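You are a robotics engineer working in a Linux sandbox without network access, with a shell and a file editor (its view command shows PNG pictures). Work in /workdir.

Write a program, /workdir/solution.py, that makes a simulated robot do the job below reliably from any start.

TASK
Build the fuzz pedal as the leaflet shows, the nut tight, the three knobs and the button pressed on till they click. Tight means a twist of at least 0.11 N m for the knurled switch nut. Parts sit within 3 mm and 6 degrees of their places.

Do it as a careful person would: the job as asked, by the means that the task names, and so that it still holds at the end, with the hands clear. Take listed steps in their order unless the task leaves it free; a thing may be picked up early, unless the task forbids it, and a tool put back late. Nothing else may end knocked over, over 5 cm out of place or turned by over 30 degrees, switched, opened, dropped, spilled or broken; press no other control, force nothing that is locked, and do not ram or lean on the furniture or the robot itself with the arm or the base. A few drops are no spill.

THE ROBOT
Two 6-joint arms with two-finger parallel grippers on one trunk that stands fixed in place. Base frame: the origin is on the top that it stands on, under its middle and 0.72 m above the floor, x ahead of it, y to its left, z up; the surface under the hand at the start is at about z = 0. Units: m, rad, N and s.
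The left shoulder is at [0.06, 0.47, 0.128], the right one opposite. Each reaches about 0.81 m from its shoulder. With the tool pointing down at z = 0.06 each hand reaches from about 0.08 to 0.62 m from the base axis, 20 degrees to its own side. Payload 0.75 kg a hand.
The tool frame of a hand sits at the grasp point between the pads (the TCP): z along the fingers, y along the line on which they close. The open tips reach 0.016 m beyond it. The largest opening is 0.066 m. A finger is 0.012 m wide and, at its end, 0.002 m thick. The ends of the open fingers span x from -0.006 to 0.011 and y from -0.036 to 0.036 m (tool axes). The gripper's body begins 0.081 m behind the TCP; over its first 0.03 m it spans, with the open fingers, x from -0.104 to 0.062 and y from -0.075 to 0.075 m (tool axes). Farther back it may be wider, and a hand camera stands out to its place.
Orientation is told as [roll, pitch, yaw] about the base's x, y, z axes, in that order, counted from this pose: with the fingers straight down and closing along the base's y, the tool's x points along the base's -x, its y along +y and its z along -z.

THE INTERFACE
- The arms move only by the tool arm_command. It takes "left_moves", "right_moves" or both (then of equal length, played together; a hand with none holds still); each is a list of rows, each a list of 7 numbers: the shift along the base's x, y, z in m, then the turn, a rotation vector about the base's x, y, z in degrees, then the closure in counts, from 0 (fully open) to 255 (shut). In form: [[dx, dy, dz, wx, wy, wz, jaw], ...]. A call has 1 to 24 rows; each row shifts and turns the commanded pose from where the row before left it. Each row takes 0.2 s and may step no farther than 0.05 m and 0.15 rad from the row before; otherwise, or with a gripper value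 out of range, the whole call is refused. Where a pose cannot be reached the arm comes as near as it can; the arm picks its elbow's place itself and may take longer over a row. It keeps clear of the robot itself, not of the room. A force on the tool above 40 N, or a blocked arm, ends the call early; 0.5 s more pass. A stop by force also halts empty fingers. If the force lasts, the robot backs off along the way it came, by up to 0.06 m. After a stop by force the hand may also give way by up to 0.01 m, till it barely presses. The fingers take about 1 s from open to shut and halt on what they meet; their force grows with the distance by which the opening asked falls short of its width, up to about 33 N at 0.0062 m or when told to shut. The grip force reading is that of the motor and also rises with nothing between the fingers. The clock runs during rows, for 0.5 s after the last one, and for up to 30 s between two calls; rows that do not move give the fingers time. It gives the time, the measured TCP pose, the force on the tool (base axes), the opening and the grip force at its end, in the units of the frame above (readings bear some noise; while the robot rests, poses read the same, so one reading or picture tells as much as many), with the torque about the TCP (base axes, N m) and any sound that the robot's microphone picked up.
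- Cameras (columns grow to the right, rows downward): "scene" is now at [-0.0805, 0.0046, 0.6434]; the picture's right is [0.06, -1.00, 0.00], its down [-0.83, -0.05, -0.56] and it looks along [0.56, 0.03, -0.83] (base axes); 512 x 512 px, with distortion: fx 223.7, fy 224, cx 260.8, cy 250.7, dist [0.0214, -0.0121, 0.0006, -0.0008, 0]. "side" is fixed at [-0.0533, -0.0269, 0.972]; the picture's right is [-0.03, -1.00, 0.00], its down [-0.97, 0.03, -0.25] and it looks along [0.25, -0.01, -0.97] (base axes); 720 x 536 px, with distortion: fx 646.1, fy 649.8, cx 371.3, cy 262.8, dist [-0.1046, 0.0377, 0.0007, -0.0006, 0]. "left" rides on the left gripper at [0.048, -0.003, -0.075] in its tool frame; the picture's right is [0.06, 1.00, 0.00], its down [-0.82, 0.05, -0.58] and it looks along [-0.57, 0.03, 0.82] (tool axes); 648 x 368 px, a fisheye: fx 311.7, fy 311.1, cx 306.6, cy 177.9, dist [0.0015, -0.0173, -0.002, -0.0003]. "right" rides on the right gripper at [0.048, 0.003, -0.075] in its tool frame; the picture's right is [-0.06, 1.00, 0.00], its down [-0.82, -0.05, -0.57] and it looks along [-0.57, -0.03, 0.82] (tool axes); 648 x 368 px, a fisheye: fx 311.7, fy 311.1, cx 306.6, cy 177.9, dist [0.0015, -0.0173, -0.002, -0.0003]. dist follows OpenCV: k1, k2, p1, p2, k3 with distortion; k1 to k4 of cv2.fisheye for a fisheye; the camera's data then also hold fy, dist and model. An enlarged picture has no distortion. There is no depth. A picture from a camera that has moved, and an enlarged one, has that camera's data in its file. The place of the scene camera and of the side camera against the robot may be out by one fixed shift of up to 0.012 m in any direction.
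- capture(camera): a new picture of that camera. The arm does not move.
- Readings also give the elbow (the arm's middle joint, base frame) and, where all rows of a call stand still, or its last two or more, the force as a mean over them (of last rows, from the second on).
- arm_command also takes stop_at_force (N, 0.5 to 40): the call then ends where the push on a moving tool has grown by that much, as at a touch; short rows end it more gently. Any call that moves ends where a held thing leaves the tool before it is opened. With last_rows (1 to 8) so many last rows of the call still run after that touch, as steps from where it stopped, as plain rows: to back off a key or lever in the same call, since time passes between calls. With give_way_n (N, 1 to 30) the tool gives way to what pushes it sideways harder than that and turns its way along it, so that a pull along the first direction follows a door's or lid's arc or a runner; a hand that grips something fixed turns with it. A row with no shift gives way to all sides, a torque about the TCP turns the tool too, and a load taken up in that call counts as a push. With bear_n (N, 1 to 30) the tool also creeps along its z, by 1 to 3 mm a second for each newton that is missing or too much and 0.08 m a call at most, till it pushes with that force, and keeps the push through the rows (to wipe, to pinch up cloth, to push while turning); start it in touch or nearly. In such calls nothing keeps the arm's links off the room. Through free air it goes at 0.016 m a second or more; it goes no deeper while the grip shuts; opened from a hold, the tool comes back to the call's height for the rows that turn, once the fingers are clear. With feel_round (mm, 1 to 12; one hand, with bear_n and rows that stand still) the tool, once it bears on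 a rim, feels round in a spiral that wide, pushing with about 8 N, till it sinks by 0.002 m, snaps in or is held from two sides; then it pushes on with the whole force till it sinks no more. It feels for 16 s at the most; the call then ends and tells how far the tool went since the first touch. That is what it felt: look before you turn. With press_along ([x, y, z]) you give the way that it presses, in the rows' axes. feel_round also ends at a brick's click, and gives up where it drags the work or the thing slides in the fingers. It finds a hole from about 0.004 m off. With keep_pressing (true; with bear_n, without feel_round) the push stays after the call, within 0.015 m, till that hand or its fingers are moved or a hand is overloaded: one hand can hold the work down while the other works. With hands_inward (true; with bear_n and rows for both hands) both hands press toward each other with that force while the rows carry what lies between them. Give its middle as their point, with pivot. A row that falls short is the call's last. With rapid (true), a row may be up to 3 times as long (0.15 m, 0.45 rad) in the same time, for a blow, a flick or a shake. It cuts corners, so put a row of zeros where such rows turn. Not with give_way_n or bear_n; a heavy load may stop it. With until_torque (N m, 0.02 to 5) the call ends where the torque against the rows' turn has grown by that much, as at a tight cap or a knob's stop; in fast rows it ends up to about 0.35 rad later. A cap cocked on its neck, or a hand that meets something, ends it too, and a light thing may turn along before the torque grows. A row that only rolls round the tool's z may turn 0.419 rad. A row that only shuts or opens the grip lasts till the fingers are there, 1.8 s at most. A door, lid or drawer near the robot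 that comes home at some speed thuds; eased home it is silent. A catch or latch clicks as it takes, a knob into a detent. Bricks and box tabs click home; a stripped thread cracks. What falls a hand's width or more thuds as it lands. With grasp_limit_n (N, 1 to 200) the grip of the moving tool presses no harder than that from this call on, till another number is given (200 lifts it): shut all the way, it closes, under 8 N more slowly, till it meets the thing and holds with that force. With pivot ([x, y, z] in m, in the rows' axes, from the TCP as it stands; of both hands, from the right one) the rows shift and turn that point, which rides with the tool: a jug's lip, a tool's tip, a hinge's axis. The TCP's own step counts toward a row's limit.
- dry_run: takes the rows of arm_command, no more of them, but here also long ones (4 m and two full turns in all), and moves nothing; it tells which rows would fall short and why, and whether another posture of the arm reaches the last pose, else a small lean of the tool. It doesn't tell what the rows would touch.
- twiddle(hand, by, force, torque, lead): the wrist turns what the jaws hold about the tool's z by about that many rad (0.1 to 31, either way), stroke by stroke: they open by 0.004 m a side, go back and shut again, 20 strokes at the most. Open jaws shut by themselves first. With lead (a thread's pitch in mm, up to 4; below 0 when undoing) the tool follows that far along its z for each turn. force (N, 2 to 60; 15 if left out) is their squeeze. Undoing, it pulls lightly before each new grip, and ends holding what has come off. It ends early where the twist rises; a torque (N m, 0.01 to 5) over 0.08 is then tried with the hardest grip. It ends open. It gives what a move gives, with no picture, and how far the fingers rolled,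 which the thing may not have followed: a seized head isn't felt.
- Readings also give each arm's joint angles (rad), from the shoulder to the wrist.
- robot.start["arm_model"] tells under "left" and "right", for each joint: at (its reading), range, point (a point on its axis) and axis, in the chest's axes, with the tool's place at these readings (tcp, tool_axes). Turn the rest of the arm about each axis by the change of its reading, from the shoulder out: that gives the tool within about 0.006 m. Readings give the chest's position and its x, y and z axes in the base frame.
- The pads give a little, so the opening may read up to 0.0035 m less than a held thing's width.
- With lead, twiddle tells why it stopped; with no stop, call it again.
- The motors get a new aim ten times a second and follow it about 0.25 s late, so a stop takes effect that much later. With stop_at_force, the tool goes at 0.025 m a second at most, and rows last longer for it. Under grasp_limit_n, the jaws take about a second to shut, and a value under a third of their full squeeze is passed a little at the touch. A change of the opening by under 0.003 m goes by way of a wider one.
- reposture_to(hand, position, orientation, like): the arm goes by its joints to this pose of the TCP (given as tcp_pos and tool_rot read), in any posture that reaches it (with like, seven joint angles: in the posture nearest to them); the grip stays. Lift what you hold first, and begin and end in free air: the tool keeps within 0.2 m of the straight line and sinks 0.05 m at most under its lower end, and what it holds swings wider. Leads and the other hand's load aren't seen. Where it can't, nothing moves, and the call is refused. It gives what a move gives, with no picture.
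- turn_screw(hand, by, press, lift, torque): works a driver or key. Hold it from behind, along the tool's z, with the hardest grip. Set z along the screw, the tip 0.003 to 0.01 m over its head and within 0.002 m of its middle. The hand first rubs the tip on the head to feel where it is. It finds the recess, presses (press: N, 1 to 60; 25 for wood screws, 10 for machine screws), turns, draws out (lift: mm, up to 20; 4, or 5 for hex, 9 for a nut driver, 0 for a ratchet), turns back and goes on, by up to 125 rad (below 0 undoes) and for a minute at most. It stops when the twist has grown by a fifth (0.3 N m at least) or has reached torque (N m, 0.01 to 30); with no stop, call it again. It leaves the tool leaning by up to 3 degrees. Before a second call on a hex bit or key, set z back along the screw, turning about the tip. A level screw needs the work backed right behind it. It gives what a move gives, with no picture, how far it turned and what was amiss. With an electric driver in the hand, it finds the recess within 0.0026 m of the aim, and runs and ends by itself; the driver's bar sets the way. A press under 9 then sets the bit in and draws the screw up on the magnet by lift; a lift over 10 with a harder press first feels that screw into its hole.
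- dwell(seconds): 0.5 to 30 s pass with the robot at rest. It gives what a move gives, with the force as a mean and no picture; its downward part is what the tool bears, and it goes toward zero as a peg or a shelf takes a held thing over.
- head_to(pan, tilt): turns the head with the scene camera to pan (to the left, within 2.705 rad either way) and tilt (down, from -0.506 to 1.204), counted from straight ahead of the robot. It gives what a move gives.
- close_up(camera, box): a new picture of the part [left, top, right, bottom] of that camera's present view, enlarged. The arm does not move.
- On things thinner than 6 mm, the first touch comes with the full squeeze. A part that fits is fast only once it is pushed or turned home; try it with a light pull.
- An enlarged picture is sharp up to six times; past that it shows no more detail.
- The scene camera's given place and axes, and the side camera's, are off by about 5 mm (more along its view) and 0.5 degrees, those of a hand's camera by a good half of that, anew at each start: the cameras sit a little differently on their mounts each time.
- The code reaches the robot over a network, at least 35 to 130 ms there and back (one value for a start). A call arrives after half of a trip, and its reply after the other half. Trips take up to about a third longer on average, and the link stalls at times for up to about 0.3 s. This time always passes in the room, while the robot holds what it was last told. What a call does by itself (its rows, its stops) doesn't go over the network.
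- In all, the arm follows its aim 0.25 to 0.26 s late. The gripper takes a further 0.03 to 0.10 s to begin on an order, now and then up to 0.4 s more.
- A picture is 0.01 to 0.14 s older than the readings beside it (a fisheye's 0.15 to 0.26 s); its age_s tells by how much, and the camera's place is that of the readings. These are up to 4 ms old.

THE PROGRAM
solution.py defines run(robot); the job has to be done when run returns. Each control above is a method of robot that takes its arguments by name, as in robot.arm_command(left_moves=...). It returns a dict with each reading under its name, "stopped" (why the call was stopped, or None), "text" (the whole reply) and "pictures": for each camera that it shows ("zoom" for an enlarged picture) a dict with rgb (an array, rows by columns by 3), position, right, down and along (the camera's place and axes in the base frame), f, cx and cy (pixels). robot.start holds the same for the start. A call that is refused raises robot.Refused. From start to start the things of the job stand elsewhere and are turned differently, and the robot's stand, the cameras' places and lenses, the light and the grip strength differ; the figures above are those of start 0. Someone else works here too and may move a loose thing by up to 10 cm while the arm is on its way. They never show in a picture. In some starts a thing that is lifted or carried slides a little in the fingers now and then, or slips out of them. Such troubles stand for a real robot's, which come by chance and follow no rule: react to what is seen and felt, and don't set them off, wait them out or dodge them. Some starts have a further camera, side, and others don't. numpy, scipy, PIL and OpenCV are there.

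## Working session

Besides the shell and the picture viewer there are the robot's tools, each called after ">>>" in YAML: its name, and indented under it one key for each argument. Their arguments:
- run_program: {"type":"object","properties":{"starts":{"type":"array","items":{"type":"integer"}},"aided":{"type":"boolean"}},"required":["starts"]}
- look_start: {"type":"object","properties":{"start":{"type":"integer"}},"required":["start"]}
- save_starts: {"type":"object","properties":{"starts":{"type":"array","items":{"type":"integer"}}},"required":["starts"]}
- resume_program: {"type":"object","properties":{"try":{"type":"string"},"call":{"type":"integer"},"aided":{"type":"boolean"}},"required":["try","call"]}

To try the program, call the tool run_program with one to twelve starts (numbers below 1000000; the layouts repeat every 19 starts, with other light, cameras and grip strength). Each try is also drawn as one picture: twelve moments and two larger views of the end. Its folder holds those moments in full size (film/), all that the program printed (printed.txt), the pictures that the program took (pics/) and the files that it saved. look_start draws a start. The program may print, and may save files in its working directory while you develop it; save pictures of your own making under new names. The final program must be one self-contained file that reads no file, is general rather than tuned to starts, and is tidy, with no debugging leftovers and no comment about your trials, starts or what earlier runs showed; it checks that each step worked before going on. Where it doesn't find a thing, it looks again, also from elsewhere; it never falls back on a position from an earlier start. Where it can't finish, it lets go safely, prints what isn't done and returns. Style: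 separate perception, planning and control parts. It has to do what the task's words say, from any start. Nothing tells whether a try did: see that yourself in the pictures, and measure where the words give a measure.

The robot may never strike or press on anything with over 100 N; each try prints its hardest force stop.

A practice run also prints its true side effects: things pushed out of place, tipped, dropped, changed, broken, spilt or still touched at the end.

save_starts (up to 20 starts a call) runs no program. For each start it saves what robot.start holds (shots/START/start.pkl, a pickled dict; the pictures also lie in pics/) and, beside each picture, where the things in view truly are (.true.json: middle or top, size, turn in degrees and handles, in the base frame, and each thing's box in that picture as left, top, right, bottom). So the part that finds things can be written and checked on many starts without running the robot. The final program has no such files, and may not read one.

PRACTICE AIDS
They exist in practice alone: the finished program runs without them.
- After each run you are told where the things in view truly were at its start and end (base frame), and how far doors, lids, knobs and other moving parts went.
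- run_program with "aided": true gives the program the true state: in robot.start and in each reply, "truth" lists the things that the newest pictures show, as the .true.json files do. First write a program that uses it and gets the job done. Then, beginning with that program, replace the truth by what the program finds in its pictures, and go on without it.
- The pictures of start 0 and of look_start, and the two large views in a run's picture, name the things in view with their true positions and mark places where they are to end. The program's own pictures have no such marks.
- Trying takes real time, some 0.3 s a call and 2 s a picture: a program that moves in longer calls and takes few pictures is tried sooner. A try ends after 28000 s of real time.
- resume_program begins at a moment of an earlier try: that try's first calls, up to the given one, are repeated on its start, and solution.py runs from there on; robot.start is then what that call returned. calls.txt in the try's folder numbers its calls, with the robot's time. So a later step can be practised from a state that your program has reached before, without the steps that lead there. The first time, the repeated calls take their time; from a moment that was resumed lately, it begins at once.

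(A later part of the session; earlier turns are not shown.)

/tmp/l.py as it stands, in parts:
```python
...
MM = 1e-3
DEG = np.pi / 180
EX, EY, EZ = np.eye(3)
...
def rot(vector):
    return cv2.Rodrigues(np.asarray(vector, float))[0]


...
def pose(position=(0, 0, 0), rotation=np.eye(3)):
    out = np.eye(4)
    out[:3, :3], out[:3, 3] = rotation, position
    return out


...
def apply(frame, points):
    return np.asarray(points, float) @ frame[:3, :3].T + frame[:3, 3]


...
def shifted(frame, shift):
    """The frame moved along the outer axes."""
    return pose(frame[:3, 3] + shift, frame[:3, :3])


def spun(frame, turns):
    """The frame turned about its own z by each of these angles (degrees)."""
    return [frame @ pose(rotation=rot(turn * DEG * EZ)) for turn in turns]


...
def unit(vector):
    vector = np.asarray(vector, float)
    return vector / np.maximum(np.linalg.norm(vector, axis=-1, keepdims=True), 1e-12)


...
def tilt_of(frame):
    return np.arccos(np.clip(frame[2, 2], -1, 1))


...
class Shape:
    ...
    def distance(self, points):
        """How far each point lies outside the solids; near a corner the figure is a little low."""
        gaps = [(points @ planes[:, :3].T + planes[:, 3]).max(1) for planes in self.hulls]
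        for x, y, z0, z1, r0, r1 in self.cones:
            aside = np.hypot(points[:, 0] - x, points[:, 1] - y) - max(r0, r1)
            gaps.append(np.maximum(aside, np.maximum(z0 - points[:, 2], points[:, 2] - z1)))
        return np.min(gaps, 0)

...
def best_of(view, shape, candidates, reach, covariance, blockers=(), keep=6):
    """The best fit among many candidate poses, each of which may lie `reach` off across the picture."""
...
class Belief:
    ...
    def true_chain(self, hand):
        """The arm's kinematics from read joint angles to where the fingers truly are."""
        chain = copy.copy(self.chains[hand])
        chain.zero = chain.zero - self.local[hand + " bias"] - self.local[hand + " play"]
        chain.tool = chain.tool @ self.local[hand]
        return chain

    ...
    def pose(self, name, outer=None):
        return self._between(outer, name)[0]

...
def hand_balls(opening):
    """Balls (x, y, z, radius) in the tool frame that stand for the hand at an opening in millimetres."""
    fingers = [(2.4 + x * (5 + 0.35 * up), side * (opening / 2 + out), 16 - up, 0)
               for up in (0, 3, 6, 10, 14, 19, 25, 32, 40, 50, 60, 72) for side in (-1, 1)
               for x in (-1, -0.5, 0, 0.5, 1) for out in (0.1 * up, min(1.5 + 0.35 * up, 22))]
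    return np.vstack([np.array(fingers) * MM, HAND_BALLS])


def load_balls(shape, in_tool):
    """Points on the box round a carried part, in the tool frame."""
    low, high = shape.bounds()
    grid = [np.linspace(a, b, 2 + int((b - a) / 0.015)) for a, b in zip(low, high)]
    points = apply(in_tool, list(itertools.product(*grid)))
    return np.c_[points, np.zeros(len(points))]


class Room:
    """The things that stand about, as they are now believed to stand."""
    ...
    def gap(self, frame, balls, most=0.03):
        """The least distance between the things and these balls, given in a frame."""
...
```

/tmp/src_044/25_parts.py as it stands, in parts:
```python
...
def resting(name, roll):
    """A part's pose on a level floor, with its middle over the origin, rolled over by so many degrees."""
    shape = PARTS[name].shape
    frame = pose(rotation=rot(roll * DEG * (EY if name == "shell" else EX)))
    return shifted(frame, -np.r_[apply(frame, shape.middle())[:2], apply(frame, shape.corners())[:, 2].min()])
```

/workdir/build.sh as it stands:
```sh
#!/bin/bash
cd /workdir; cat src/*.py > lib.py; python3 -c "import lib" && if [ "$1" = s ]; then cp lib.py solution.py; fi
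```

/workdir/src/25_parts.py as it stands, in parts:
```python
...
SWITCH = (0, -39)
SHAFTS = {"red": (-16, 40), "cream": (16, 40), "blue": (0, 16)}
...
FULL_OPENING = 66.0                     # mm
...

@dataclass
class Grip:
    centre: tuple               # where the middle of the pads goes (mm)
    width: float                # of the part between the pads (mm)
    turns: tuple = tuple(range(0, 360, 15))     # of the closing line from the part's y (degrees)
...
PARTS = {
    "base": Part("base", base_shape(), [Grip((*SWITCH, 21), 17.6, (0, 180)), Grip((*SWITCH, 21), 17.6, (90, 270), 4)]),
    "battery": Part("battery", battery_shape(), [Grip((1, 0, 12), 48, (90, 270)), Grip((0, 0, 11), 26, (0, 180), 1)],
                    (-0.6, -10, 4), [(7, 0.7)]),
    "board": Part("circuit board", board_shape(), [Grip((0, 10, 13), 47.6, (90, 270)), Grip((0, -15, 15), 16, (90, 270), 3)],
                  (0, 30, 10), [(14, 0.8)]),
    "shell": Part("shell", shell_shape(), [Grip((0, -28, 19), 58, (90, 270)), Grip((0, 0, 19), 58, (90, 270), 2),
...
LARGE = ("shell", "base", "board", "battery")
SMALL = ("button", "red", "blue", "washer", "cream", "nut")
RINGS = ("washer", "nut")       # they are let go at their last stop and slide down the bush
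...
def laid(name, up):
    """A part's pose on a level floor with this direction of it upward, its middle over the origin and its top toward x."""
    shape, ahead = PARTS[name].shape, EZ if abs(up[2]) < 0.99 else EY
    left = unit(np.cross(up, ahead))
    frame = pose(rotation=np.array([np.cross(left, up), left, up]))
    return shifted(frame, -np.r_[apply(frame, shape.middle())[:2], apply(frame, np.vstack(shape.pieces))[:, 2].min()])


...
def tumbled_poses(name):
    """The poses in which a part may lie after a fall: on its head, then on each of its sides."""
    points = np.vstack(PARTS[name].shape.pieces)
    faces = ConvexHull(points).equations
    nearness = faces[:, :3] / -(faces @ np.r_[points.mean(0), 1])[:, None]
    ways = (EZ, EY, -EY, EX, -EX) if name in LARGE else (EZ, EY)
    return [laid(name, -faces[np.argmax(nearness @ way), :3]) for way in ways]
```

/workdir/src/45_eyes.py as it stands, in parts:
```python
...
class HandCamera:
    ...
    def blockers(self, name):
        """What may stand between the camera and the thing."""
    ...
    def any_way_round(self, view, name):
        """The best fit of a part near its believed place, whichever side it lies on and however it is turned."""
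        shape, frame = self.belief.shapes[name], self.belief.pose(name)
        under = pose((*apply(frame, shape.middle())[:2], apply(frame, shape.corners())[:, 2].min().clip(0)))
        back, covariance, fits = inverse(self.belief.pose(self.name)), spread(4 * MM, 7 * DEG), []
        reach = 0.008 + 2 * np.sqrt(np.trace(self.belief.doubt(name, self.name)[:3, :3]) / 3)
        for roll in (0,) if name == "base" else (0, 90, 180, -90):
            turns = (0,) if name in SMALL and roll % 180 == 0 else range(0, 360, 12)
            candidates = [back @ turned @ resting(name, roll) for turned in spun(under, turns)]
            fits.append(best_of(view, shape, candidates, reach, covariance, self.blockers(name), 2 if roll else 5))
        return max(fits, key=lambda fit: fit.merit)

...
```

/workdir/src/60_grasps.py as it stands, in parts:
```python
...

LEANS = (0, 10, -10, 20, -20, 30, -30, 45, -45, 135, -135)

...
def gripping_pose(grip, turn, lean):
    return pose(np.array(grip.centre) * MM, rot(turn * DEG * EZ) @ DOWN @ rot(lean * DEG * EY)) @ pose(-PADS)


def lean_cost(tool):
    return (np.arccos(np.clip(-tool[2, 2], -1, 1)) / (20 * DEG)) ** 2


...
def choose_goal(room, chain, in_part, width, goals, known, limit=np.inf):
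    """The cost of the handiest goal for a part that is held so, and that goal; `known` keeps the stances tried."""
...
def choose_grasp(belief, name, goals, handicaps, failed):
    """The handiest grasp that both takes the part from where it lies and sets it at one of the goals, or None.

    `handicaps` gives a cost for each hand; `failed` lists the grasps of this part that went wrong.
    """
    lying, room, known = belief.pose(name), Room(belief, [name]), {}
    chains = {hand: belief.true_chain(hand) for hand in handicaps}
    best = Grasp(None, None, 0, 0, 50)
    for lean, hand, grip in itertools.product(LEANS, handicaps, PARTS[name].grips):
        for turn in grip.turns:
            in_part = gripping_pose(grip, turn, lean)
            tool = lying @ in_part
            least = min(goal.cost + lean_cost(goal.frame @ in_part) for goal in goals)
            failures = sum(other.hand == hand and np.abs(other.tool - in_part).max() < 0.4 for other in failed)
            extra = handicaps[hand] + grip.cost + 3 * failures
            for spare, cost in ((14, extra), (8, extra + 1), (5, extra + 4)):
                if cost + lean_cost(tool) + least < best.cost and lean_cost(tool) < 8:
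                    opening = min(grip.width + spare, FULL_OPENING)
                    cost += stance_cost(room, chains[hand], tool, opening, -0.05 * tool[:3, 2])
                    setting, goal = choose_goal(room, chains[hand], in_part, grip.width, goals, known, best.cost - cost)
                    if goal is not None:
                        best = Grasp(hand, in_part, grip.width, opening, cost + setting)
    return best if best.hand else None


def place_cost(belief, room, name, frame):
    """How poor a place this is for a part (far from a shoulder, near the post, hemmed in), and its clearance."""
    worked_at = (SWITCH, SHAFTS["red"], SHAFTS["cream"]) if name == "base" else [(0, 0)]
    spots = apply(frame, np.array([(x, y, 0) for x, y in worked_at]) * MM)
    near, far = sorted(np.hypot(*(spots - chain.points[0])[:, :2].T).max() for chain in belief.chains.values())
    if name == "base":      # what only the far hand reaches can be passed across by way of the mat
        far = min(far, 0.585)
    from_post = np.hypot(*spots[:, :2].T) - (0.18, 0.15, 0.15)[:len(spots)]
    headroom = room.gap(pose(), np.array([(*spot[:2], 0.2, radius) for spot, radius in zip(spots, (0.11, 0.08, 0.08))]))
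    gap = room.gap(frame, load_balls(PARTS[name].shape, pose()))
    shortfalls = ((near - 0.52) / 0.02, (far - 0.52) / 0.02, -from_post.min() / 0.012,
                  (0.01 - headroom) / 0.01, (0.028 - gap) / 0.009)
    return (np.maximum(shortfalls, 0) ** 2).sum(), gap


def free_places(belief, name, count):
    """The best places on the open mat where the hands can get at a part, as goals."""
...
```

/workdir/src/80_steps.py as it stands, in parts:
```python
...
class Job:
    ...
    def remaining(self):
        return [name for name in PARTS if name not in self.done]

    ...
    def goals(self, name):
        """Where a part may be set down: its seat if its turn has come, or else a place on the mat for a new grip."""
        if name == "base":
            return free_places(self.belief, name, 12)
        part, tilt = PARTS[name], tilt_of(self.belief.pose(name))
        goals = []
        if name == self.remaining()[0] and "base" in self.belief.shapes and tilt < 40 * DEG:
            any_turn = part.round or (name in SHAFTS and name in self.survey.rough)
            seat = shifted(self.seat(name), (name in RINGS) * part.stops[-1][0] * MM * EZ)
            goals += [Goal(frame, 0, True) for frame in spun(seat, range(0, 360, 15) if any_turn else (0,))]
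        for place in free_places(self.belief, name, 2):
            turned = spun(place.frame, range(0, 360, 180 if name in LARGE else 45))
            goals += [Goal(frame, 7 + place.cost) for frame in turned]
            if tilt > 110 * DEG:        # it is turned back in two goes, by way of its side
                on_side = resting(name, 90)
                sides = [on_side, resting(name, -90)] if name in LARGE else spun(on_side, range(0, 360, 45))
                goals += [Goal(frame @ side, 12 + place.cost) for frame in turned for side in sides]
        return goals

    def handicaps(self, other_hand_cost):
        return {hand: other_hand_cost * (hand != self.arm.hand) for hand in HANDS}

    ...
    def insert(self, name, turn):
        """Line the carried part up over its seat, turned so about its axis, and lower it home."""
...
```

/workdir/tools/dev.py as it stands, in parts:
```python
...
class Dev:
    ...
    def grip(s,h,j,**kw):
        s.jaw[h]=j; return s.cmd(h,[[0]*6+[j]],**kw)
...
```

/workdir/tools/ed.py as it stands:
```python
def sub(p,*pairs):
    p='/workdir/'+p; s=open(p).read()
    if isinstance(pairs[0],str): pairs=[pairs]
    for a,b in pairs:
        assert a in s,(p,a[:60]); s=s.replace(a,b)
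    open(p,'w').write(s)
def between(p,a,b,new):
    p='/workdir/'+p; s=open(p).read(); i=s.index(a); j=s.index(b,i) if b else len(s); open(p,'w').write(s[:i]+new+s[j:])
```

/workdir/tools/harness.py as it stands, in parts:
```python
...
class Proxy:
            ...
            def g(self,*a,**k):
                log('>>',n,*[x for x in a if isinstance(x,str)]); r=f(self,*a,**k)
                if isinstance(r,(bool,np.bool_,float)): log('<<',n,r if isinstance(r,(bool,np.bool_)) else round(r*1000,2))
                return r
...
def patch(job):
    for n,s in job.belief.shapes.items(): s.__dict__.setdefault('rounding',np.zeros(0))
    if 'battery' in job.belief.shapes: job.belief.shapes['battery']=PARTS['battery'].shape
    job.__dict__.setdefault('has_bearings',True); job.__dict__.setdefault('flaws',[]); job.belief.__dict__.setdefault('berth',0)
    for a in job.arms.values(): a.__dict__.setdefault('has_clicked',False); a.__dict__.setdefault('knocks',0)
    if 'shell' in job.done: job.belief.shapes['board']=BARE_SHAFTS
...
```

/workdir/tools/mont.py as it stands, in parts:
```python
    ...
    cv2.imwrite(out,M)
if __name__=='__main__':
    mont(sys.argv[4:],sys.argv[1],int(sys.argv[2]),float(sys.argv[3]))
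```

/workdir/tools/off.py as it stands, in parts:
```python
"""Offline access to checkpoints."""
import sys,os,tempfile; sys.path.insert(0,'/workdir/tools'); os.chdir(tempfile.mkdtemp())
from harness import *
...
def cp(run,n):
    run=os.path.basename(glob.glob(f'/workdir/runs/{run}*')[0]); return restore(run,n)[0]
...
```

```bash
cd /workdir && python3 - <<'E'
import sys; sys.path.insert(0,'tools')
from ed import *
sub('src/25_parts.py',('''    nearness = faces[:, :3] / -(faces @ np.r_[points.mean(0), 1])[:, None]
''','''    weight = np.r_[points.mean(0) * (1, 1, 0.6), 1]       # roughly where its weight sits
    nearness = faces[:, :3] / -(faces @ weight)[:, None]
'''),
('''[Grip((*SWITCH, 21), 17.6, (0, 180)), Grip((*SWITCH, 21), 17.6, (90, 270), 4)]),''','''[Grip((*SWITCH, 21), 17.6, (0, 180)), Grip((*SWITCH, 21), 17.6, (90, 270), 4),
                                        Grip((0, -15, 2), 57.2, (90, 270), 8)]),'''),
('''[Grip((0, 10, 13), 47.6, (90, 270)), Grip((0, -15, 15), 16, (90, 270), 3)],
                  (0, 30, 10)''','''[Grip((0, 10, 13), 47.6, (90, 270)), Grip((0, -15, 15), 16, (90, 270), 3),
                                                   *(Grip((x, 10, 14), 16, (0, 180), 8) for x in (-16, 16))],
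                  (0, 30, 10)'''))
sub('src/60_grasps.py',('LEANS = (0, 10, -10, 20, -20, 30, -30, 45, -45, 135, -135)','LEANS = (0, *(side * lean for lean in (10, 20, 30, 45, 57, 66, 75, 90, 105, 120, 135, 150) for side in (1, -1)), 180)'),
('''            tool = lying @ in_part
            least =''','''            tool = lying @ in_part
            if lean_cost(tool) > 8:
                continue
            least ='''),
('''                if cost + lean_cost(tool) + least < best.cost and lean_cost(tool) < 8:
                    opening = min(grip.width + spare, FULL_OPENING)
''','''                opening = min(grip.width + spare, FULL_OPENING)
                if cost + lean_cost(tool) + least < best.cost and fits_round(name, in_part, opening):
'''),
('''def lean_cost(tool):''','''def fits_round(name, in_part, opening):
    """Whether the open hand, at this pose in a part's frame, is clear of the part."""
    balls = hand_balls(opening)
    return np.all(PARTS[name].shape.distance(apply(in_part, balls[:, :3])) > balls[:, 3])


def lean_cost(tool):'''))
s=open('src/60_grasps.py').read().rstrip('\n')+'''


def regrip_goals(belief, name):
    """Poses on the mat in which to set a part down for a new grip: upright or, if it has tumbled, on the way there."""
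    up, tilt = belief.pose(name)[2, :3], tilt_of(belief.pose(name))
    places = free_places(belief, name, 2)
    if tilt < TUMBLED:
        turns = range(0, 360, 180 if name in LARGE else 45)
        return [Goal(frame, 7 + place.cost) for place in places for frame in spun(place.frame, turns)]
    stages = [(pose(), range(0, 360, 45), 7), (laid(name, up), (0,), 22)]      # with its top toward an arm, that arm can right it
    if tilt > 135 * DEG:
        sides = [side for side in tumbled_poses(name) if tilt_of(side) < 135 * DEG]
        stages += [(side, (0, 30, -30), 12) for side in (sides if name in LARGE else spun(sides[0], range(0, 360, 15)))]
    elif name in LARGE:         # let go with one edge on the mat, it settles flat
        stages += [(laid(name, unit(0.36 * unit(up * (1, 1, 0)) + EZ)), range(0, 360, 45), 9)]
    room, balls, goals = Room(belief, [name]), load_balls(PARTS[name].shape, pose()), []
    for place, chain, (stage, turns, cost) in itertools.product(places, belief.chains.values(), stages):
        x, y, _ = chain.points[0] - place.frame[:3, 3]
        frames = [turned @ stage for turned in spun(pose(place.frame[:3, 3], rot(np.arctan2(y, x) * EZ)), turns)]
        goals += [Goal(frame, cost + place.cost + 100 * (room.gap(frame, balls) < 4 * MM)) for frame in frames]
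    return goals


'''
s=s.replace('''

@dataclass
class Goal:''','''TUMBLED = 60 * DEG      # a part that is tilted by more lies on its side or its head


@dataclass
class Goal:''').replace("180)\nTUMBLED","180)\nTUMBLED")
open('src/60_grasps.py','w').write(s)
between('src/80_steps.py','''        if name == "base":
            return free_places(self.belief, name, 12)''','    def handicaps(','''        part, tilt = PARTS[name], tilt_of(self.belief.pose(name))
        if name == "base" and tilt < TUMBLED:
            return free_places(self.belief, name, 12)
        goals = []
        if name == self.remaining()[0] and "base" in self.belief.shapes and tilt < 40 * DEG:
            any_turn = part.round or (name in SHAFTS and name in self.survey.rough)
            seat = shifted(self.seat(name), (name in RINGS) * part.stops[-1][0] * MM * EZ)
            goals = [Goal(frame, 0, True) for frame in spun(seat, range(0, 360, 15) if any_turn else (0,))]
        return goals + regrip_goals(self.belief, name)

''')
sub('src/45_eyes.py','''        for roll in (0,) if name == "base" else (0, 90, 180, -90):
            turns = (0,) if name in SMALL and roll % 180 == 0 else range(0, 360, 12)
            candidates = [back @ turned @ resting(name, roll) for turned in spun(under, turns)]
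            fits.append(best_of(view, shape, candidates, reach, covariance, self.blockers(name), 2 if roll else 5))
''','''        for lying in (laid(name, EZ), *tumbled_poses(name)):
            turns = (0,) if name in SMALL and abs(lying[2, 2]) > 0.9 else range(0, 360, 12)
            candidates = [back @ turned @ lying for turned in spun(under, turns)]
            fits.append(best_of(view, shape, candidates, reach, covariance, self.blockers(name), 2 if fits else 5))
''')
E
./build.sh; sed -n 1,12p src/60_grasps.py
cat > tools/t_tumble.py <<'E'
import sys; sys.path.insert(0,'/workdir/tools')
from off import *
from multiprocessing import Pool
def one(a):
    name,k=a; cv2.setNumThreads(1); rng=np.random.default_rng(k); out=[]; t0=time.time()
    for yaw in range(0,360,60):
        job=cp('045_start57',{'base':36,'battery':43,'board':76,'shell':114}.get(name,512)); patch(job); B=job.belief; job.survey.rough.discard(name); B.berth=0
        room=Room(B,[name])
        while True:
            T=pose((rng.uniform(.15,.35),rng.uniform(-.12,.2),0),rot((yaw+rng.uniform(0,60))*DEG*EZ))@tumbled_poses(name)[k]
            if room.gap(T,load_balls(PARTS[name].shape,pose()))>.012: break
        s=''
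        for step in range(5):
            B.local[name]=T; goals=job.goals(name); g=choose_grasp(B,name,goals,{'left':0,'right':0},[])
            if g is None: s+='X'; break
            _,goal=choose_goal(Room(B,[name]),B.true_chain(g.hand),g.tool,g.width,goals,{}); T=goal.frame; s+=f'{tilt_of(T)/DEG:.0f}({g.cost:.0f})>'
            if tilt_of(T)<1: break
        out.append(s.rstrip('>'))
    return f'{name} {k} {tilt_of(tumbled_poses(name)[k])/DEG:.0f}: '+' | '.join(out)+f' {time.time()-t0:.0f}s'
if __name__=='__main__':
    for n in PARTS:
        bad=[(i,t,l,sp) for i,g in enumerate(PARTS[n].grips) for t in g.turns[:2] for l in LEANS[:9] for sp in (14,8,5) if not fits_round(n,gripping_pose(g,t,l),min(g.width+sp,66))]
        if bad: print('excluded',n,len(bad),sorted({b[0] for b in bad}),bad[:6])
    with Pool(2) as p:
        for l in p.imap(one,eval(sys.argv[1])): print(l,flush=True)
E
timeout 560 python3 tools/t_tumble.py "[('board',k) for k in range(4)]+[('battery',k) for k in (0,1,3)]+[('base',k) for k in (0,2,3)]+[('shell',0),('red',0),('red',1),('button',0),('nut',1)]"
```

```text
# ======================================================================================
# Planning: grasps and places
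# ======================================================================================

LEANS = (0, *(side * lean for lean in (10, 20, 30, 45, 57, 66, 75, 90, 105, 120, 135, 150) for side in (1, -1)), 180)
TUMBLED = 60 * DEG      # a part that is tilted by more lies on its side or its head


@dataclass
class Goal:
    frame: np.ndarray       # a pose in which to set a part down
    cost: float = 0.0
excluded board 48 [1, 2, 3] [(1, 90, 30, 8), (1, 90, 45, 14), (1, 90, 45, 8), (1, 90, 45, 5), (1, 270, -30, 8), (1, 270, -45, 14)]
board 0 180: 102(21)>102(24)>20(22) | 90(23)>20(16) | 90(23)>20(18) | 180(26)>180(26)>180(26)>180(26)>180(26) | 102(21)>102(24)>20(22) | 102(21)>102(24)>20(22) 13s
board 1 102: 102(25)>20(19) | 20(22) | 20(19) | 20(20) | 20(21) | 20(19) 5s
board 2 90: 20(16) | 20(16) | 20(16) | 20(16) | 20(16) | 90(25)>20(16) 5s
board 3 92: 20(25) | 20(25) | 20(25) | 20(25) | 20(25) | 92(33)>20(25) 5s
battery 0 180: 90(25)>20(17) | 180(25)>180(27)>180(27)>180(27)>180(27) | 90(26)>20(17) | 90(25)>20(17) | 90(25)>20(19) | 180(27)>180(27)>180(27)>180(27)>180(27) 14s
battery 1 90: 90(24)>20(16) | 20(20) | 20(17) | 20(16) | 20(19) | 20(22) 5s
battery 3 90: 20(17) | 20(17) | 20(17) | 20(17) | 20(17) | 90(25)>20(17) 4s
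base 0 151: 151(30)>151(31)>151(31)>151(31)>151(31) | 151(31)>151(31)>151(31)>151(31)>151(31) | 151(31)>151(31)>151(31)>151(31)>151(31) | 151(31)>151(31)>151(31)>151(31)>151(31) | 151(31)>151(31)>151(31)>151(31)>151(31) | 151(31)>151(31)>151(31)>151(31)>151(31) 59s
base 2 104: 20(22) | 20(22) | 20(22) | 20(26) | 20(22) | 20(25) 12s
base 3 116: 20(21) | 20(23) | 20(22) | 20(21) | 20(21) | 116(26)>116(25)>116(25)>116(25)>116(25) 20s
shell 0 180: 90(24)>20(21) | 90(24)>20(21) | 90(24)>20(21) | 90(27)>20(19) | 180(33)>180(26)>180(26)>180(26)>180(26) | 90(24)>20(18) 12s
red 0 180: 90(24)>90(24)>90(24)>90(24)>90(24) | 180(23)>180(24)>180(24)>180(24)>180(24) | 90(24)>90(24)>90(24)>90(24)>90(24) | 180(23)>180(24)>180(24)>180(24)>180(24) | 90(24)>90(24)>90(24)>90(24)>90(24) | 180(23)>180(24)>180(24)>180(24)>180(24) 54s
red 1 90: 90(24)>0(22) | 0(18) | 90(26)>90(24)>90(24)>90(24)>90(24) | 0(18) | 90(23)>90(24)>90(24)>90(24)>90(24) | 0(18) 13s
button 0 180: 180(27)>180(28)>180(26)>180(26)>180(26) | 180(26)>180(26)>180(26)>180(26)>180(26) | 180(30)>180(28)>180(26)>180(26)>180(26) | 180(26)>180(26)>180(26)>180(26)>180(26) | 180(27)>180(26)>180(26)>180(26)>180(26) | 180(26)>180(26)>180(26)>180(26)>180(26) 108s
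nut 1 90: 0(19) | 90(27)>X | X | 0(23) | X | X 8s
```

```bash
cd /workdir; ls; ls keep tools src; wc -l src/*; cmp solution.py keep/solution_048.py && echo same; diff -rq src keep/src_048
```

```text
__pycache__
build.sh
keep
lib.py
pics
runs
shots
solution.py
src
start0
tools
v
keep:
solution_048.py
src_048

src:
00_head.py
10_geometry.py
20_shape.py
25_parts.py
30_fit.py
35_belief.py
40_survey.py
45_eyes.py
50_kinematics.py
55_room.py
60_grasps.py
70_arm.py
80_steps.py

tools:
__pycache__
allset.py
alltest.py
an1.py
an2.py
an3.py
an4.py
calib0.py
calib1.py
dev.py
drop.sh
ed.py
fing.py
harness.py
knobset.py
lg.sh
mont.py
mv.py
nut.py
off.py
pshapes.py
sdata.py
shellset.py
shelltest.py
shellview.py
sol.sh
sum.sh
t_col.py
t_col2.py
t_dbg.py
t_delta.py
t_fing.py
t_first.py
t_k.py
t_map.py
t_mic.py
t_plan.py
t_push.py
t_replay.py
t_route.py
t_sag.py
t_stiff.py
t_survey.py
t_tumble.py
tz.py
tz2.py
viz.py
    25 src/00_head.py
    94 src/10_geometry.py
   144 src/20_shape.py
   241 src/25_parts.py
   236 src/30_fit.py
   121 src/35_belief.py
   267 src/40_survey.py
   224 src/45_eyes.py
    91 src/50_kinematics.py
   150 src/55_room.py
   157 src/60_grasps.py
   270 src/70_arm.py
   671 src/80_steps.py
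  2691 total
same
Files src/25_parts.py and keep/src_048/25_parts.py differ
Files src/40_survey.py and keep/src_048/40_survey.py differ
Files src/45_eyes.py and keep/src_048/45_eyes.py differ
Files src/60_grasps.py and keep/src_048/60_grasps.py differ
Files src/80_steps.py and keep/src_048/80_steps.py differ
```

```bash
cd /workdir; cat src/00_head.py src/10_geometry.py src/25_parts.py
```

```text
"""Assemble the fuzz pedal: battery, circuit board, shell, washer, nut, three knobs, button.

The file has four parts: geometry helpers, perception (part models, edge fitting, the search of
the table, the estimate of where everything truly is), planning (kinematics, clearance, choice
of grasps) and control (arm servo, picking, fitting, the job itself).
Poses are 4x4 matrices; lengths are in metres unless a name or docstring says millimetres.
"""
import contextlib
import copy
import functools
import itertools
from dataclasses import dataclass, field

import cv2
import numpy as np
from scipy.linalg import block_diag
from scipy.spatial import ConvexHull
from scipy.spatial.transform import Rotation

MM = 1e-3
DEG = np.pi / 180
EX, EY, EZ = np.eye(3)
HANDS = ("left", "right")


# ======================================================================================
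# Geometry
# ======================================================================================

def rot(vector):
    return cv2.Rodrigues(np.asarray(vector, float))[0]


def rotvec(matrix):
    return cv2.Rodrigues(np.array(matrix, float))[0][:, 0]


def pose(position=(0, 0, 0), rotation=np.eye(3)):
    out = np.eye(4)
    out[:3, :3], out[:3, 3] = rotation, position
    return out


def inverse(frame):
    return pose(-frame[:3, :3].T @ frame[:3, 3], frame[:3, :3].T)


def apply(frame, points):
    return np.asarray(points, float) @ frame[:3, :3].T + frame[:3, 3]


def nudged(frame, step):
    """The frame shifted by step[:3] and turned by step[3:], both in its own axes."""
    return frame @ pose(step[:3], rot(step[3:]))


def offset(frame, other):
    """The step that `nudged` needs to bring `frame` to `other`."""
    between = inverse(frame) @ other
    return np.r_[between[:3, 3], rotvec(between[:3, :3])]


def shifted(frame, shift):
    """The frame moved along the outer axes."""
    return pose(frame[:3, 3] + shift, frame[:3, :3])


def spun(frame, turns):
    """The frame turned about its own z by each of these angles (degrees)."""
    return [frame @ pose(rotation=rot(turn * DEG * EZ)) for turn in turns]


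def blend(first, second, share):
    turn = rotvec(second[:3, :3] @ first[:3, :3].T)
    return pose(first[:3, 3] + share * (second[:3, 3] - first[:3, 3]), rot(share * turn) @ first[:3, :3])


def skew(v):
    return np.array([[0, -v[2], v[1]], [v[2], 0, -v[0]], [-v[1], v[0], 0]])


def unit(vector):
    vector = np.asarray(vector, float)
    return vector / np.maximum(np.linalg.norm(vector, axis=-1, keepdims=True), 1e-12)


def wrap(angle):
    return (angle + np.pi) % (2 * np.pi) - np.pi


def yaw_of(frame):
    return np.arctan2(frame[1, 0] - frame[0, 1], frame[0, 0] + frame[1, 1])


def tilt_of(frame):
    return np.arccos(np.clip(frame[2, 2], -1, 1))


def levelled(frame):
    """The frame laid flat on the table."""
    return pose((*frame[:2, 3], 0), rot(yaw_of(frame) * EZ))


def spread(shift, turn):
    """Covariance of a step with these standard deviations (a number or three for each)."""
    return np.diag(np.r_[np.broadcast_to(shift, 3), np.broadcast_to(turn, 3)] ** 2)


def sliding(amount):
    """Covariance of a slide over a level surface by about this many millimetres and degrees."""
    return spread(np.array([amount, amount, 0]) * MM, np.array([0, 0, amount]) * DEG)


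def carried_over(between):
    """Matrix that turns a small step of a frame into the step of `frame @ between`."""
    back = between[:3, :3].T
    return np.block([[back, -back @ skew(between[:3, 3])], [np.zeros((3, 3)), back]])


# Part frames have their origin in the middle of the underside, with z up. The base's switch is at
# its -y end; the battery's terminals face its +x; a knob's pointer lies along its +y.
SWITCH = (0, -39)
SHAFTS = {"red": (-16, 40), "cream": (16, 40), "blue": (0, 16)}


def base_shape():
    shape = Shape(2.0)
    shape.box((-28.6, 28.6), (-55.6, 55.6), (0, 3.9), side=0, foot=0.4)
    for y in (-25, 5):
        shape.box((-19.9, 19.9), (y - 0.72, y + 0.72), (3.9, 7.7), crease=0)
    for sign in (-1, 1):
        shape.box((sign * 25.7 - 0.72, sign * 25.7 + 0.72), (-17.9, -2.1), (3.9, 7.7), crease=0)
        shape.cone(sign * 19, 14, (3.9, 9.9), 3.9)
        shape.cone(sign * 19, 14, (9.9, 16), 2, top=0, foot=0)
        shape.cone(sign * 19, 14, (16, 20), (2, 0.7), top=0, foot=0)
    shape.box((-19.9, 19.9), (44.3, 49.2), (3.9, 9.9), top=0.6, side=0.6, foot=0.6)
    shape.box((-8.8, 8.8), (SWITCH[1] - 8.8, SWITCH[1] + 8.8), (3.9, 30), crease=0.2)
    return switch_shape(shape)


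def switch_shape(shape):
    """Adds the switch's threaded bush and its plunger."""
    shape.cone(*SWITCH, (30, 43.5), 5.8, top=0.5, foot=0)
    shape.cone(*SWITCH, (43.5, 55.2), 4, foot=0, crease=0)
    shape.cone(*SWITCH, (55.2, 58), (4, 1.5), top=0, side=0.5, foot=0)
    return shape


def battery_shape():
    shape = Shape(1.3)
    shape.rounded_box((-23.1, 23.1), (-13, 13), (0, 17), 1.1)
    shape.rectangle((9.4, 21.3), (-11.2, 11.2), 17.3)
    return shape


def board_shape():
    shape = Shape(1.3)
    shape.box((-24.4, 24.4), (-21.9, 21.9), (0.1, 1.5), side=0, crease=0.1)
    for sign in (-1, 1):
        shape.ring(sign * 19, -16, 1.5, 2.58)
    for x, y in SHAFTS.values():
        shape.cone(x, y - 30, (1.5, 20.05), 7.8, crease=0.2)
    return shafts_shape(shape)


def shafts_shape(shape):
    """Adds the shafts for the knobs, in the board's frame."""
    for x, y in SHAFTS.values():
        shape.cone(x, y - 30, (20.05, 31.7), 3, top=0.7, foot=0.5, crease=0)
        shape.cone(x, y - 30, (31.7, 33.8), (3, 1.05), top=0.5, side=0.5, foot=0, crease=0)
    return shape


def shell_shape():
    shape = Shape(2.0)
    shape.box((-29, 29), (-56, 56), (0, 29), crease=0.6)
    shape.ring(*SWITCH, 29, 6.53)
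    for x, y in SHAFTS.values():
        shape.ring(x, y, 29, 3.97)
    return shape


def ring_shape(outer, inner, height):
    shape = Shape(0.8)
    shape.cone(0, 0, (0, height), outer, crease=0.7)
    shape.ring(0, 0, height, inner)
    shape.bore(inner)
    return shape


def button_shape():
    shape = Shape(0.8)
    shape.cone(0, 0, (0, 10.8), 12)
    shape.ring(0, 0, 8, 12, weight=0.2, faces=[-EZ])
    shape.bore(4.3)
    return shape


def knob_shape(pointer=True):
    shape = Shape(0.8)
    shape.cone(0, 0, (0, 14.4), 8.45, crease=0.2)
    shape.cone(0, 0, (14.4, 16), (8.45, 7), foot=0, crease=0.2)
    shape.ring(0, 0, 10.1, 8.45, weight=0.2, faces=[-EZ])
    shape.bore(3.3)
    if pointer:
        shape.rectangle((-0.82, 0.82), (0, 7), 16.2, weight=2)
    return shape


FULL_OPENING = 66.0                     # mm
PADS = np.array([2.4, 0, 11]) * MM      # the middle of the pads in the tool frame


@functools.lru_cache(maxsize=64)
def finger_shape(opening):
    """Both fingers in the tool frame, at an opening in millimetres, as the hand's camera sees them."""
    shape = Shape(1.0)
    for sign in (-1, 1):
        inner, outer = sign * opening / 2, sign * (opening / 2 + 1.46)
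        shape.line((7.45, inner, 16), (-2.65, inner, 16), weight=3)
        shape.line((7.45, inner, 16), (7.45, outer, 16), weight=3)
        shape.line((-2.65, inner, 16), (-13.15, inner + sign * 2.91, -14))
        shape.line((7.45, outer, 16), (14.4, outer + sign * 10.44, -14))
        shape.hull([(2.4 + x * half, y, z) for x in (-1, 1) for half, y, z in (
            (4.8, inner + sign * 0.3, 15.7), (4.8, outer - sign * 0.3, 15.7),
            (25, inner + sign * 6.2, -44), (17, outer + sign * 20, -44))])
    return shape


def tray_shape(length, width):
    shape = Shape(4.0)
    shape.box((-length / 2, length / 2), (-width / 2, width / 2), (0, 8), side=0, foot=0.5)
    return shape


def solid(x, y, z):
    shape = Shape(10.0)
    shape.hull(list(itertools.product(x, y, z)))
    return shape


def pillar(*steps):
    """Upright cylinders on one axis, each given as (radius, foot, top)."""
    shape = Shape(3.0)
    for radius, foot, top in steps:
        shape.cone(0, 0, (foot, top), radius)
    return shape


def microphone_shape():
    shape = pillar((23, 225, 280), (21, 280, 340), (26, 340, 356), (5, 356, 400))
    for height in (238, 252, 266):
        shape.ring(0, 0, height, 23, faces=[-EZ])
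    return shape


def leaflet_shape():
    """The row of leaflets; the origin lies on their front foot line, and they lean back along x."""
    shape = Shape(10.0)
    shape.hull([(x, y, z) for y in (-900, 900) for x, z in ((0, 0), (200, 0), (200, 270), (95, 270))])
    return shape


@dataclass
class Grip:
    centre: tuple               # where the middle of the pads goes (mm)
    width: float                # of the part between the pads (mm)
    turns: tuple = tuple(range(0, 360, 15))     # of the closing line from the part's y (degrees)
    cost: float = 0.0           # how much less good it is than the best grip


@dataclass
class Part:
    label: str
    shape: Shape
    grips: list
    seat: tuple = (0, 0, 0)     # its place on the base (mm)
    stops: list = ()            # just above each thing that guides it: height over its seat and aim's tolerance (mm)
    round: bool = False         # whether every turn about its axis looks and fits the same


def knob_part(colour):
    return Part(colour + " knob", knob_shape(), [Grip((0, 0, 9.5), 17)], (*SHAFTS[colour], 34), [(14, 1)])


PARTS = {
    "base": Part("base", base_shape(), [Grip((*SWITCH, 21), 17.6, (0, 180)), Grip((*SWITCH, 21), 17.6, (90, 270), 4),
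                                        Grip((0, -15, 2), 57.2, (90, 270), 8)]),
    "battery": Part("battery", battery_shape(), [Grip((1, 0, 12), 48, (90, 270)), Grip((0, 0, 11), 26, (0, 180), 1)],
                    (-0.6, -10, 4), [(7, 0.7)]),
    "board": Part("circuit board", board_shape(), [Grip((0, 10, 13), 47.6, (90, 270)), Grip((0, -15, 15), 16, (90, 270), 3),
                                                   *(Grip((x, 10, 14), 16, (0, 180), 8) for x in (-16, 16))],
                  (0, 30, 10), [(14, 0.8)]),
    "shell": Part("shell", shell_shape(), [Grip((0, -28, 19), 58, (90, 270)), Grip((0, 0, 19), 58, (90, 270), 2),
                                           Grip((0, 28, 19), 58, (90, 270), 4)],
                  (0, 0, 4), [(31, 1.2), (18.5, 0.8)]),
    "washer": Part("washer", ring_shape(10.45, 6.5, 2.5), [Grip((0, 0, 2), 21), Grip((0, 0, 4.2), 21, cost=2)],
                   (*SWITCH, 33), [(29, 1.2), (13, 0.45)], True),
    "nut": Part("nut", ring_shape(10.5, 6.4, 8), [Grip((0, 0, 6.5), 21)], (*SWITCH, 35.5),
                [(26.5, 1.2), (10.5, 0.45)], True),
    "red": knob_part("red"),
    "cream": knob_part("cream"),
    "blue": knob_part("blue"),
    "button": Part("button", button_shape(), [Grip((0, 0, 7), 24)], (*SWITCH, 50), [(12, 1)], True),
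}
LARGE = ("shell", "base", "board", "battery")
SMALL = ("button", "red", "blue", "washer", "cream", "nut")
RINGS = ("washer", "nut")       # they are let go at their last stop and slide down the bush
CLICKING = (*SHAFTS, "button")
PLAIN_KNOB = knob_shape(pointer=False)
BARE_SHAFTS = shafts_shape(Shape(1.3))


def plain_shape(name):
    """A part's shape without what would tell how a knob is turned."""
    return PLAIN_KNOB if name in SHAFTS else PARTS[name].shape


def seat_of(name):
    return pose(np.array(PARTS[name].seat) * MM)


def swung(tool, frame):
    """The poses that a held part takes when it swings round the line between the pads."""
    pads = tool @ pose(PADS)
    return [pads @ pose(rotation=rot(swing * DEG * EY)) @ inverse(pads) @ frame for swing in range(-80, 81, 8)]


def turned_about_switch(frame):
    """The poses that the shell takes when the pedal turns along with the nut, and the one end for end."""
    switch = pose((*np.multiply(SWITCH, MM), 0))
    return [turned @ inverse(switch) for turned in spun(frame @ switch, range(-120, 25, 6))] + spun(frame, [180])


def cocked(base):
    """The poses of a ring that hangs askew on the end of the switch's bush."""
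    top = base @ pose(np.array([*SWITCH, 43.5]) * MM)
    return [turned @ pose((0, 0.005, 0), rot(tilt * DEG * EX)) @ pose((0, -0.0065, 0))
            for turned in spun(top, range(0, 360, 30)) for tilt in (0, 18, 35)]


def laid(name, up):
    """A part's pose on a level floor with this direction of it upward, its middle over the origin and its top toward x."""
    shape, ahead = PARTS[name].shape, EZ if abs(up[2]) < 0.99 else EY
    left = unit(np.cross(up, ahead))
    frame = pose(rotation=np.array([np.cross(left, up), left, up]))
    return shifted(frame, -np.r_[apply(frame, shape.middle())[:2], apply(frame, np.vstack(shape.pieces))[:, 2].min()])


@functools.lru_cache
def tumbled_poses(name):
    """The poses in which a part may lie after a fall: on its head, then on each of its sides."""
    points = np.vstack(PARTS[name].shape.pieces)
    faces = ConvexHull(points).equations
    weight = np.r_[points.mean(0) * (1, 1, 0.6), 1]       # roughly where its weight sits
    nearness = faces[:, :3] / -(faces @ weight)[:, None]
    ways = (EZ, EY, -EY, EX, -EX) if name in LARGE else (EZ, EY)
    return [laid(name, -faces[np.argmax(nearness @ way), :3]) for way in ways]
```

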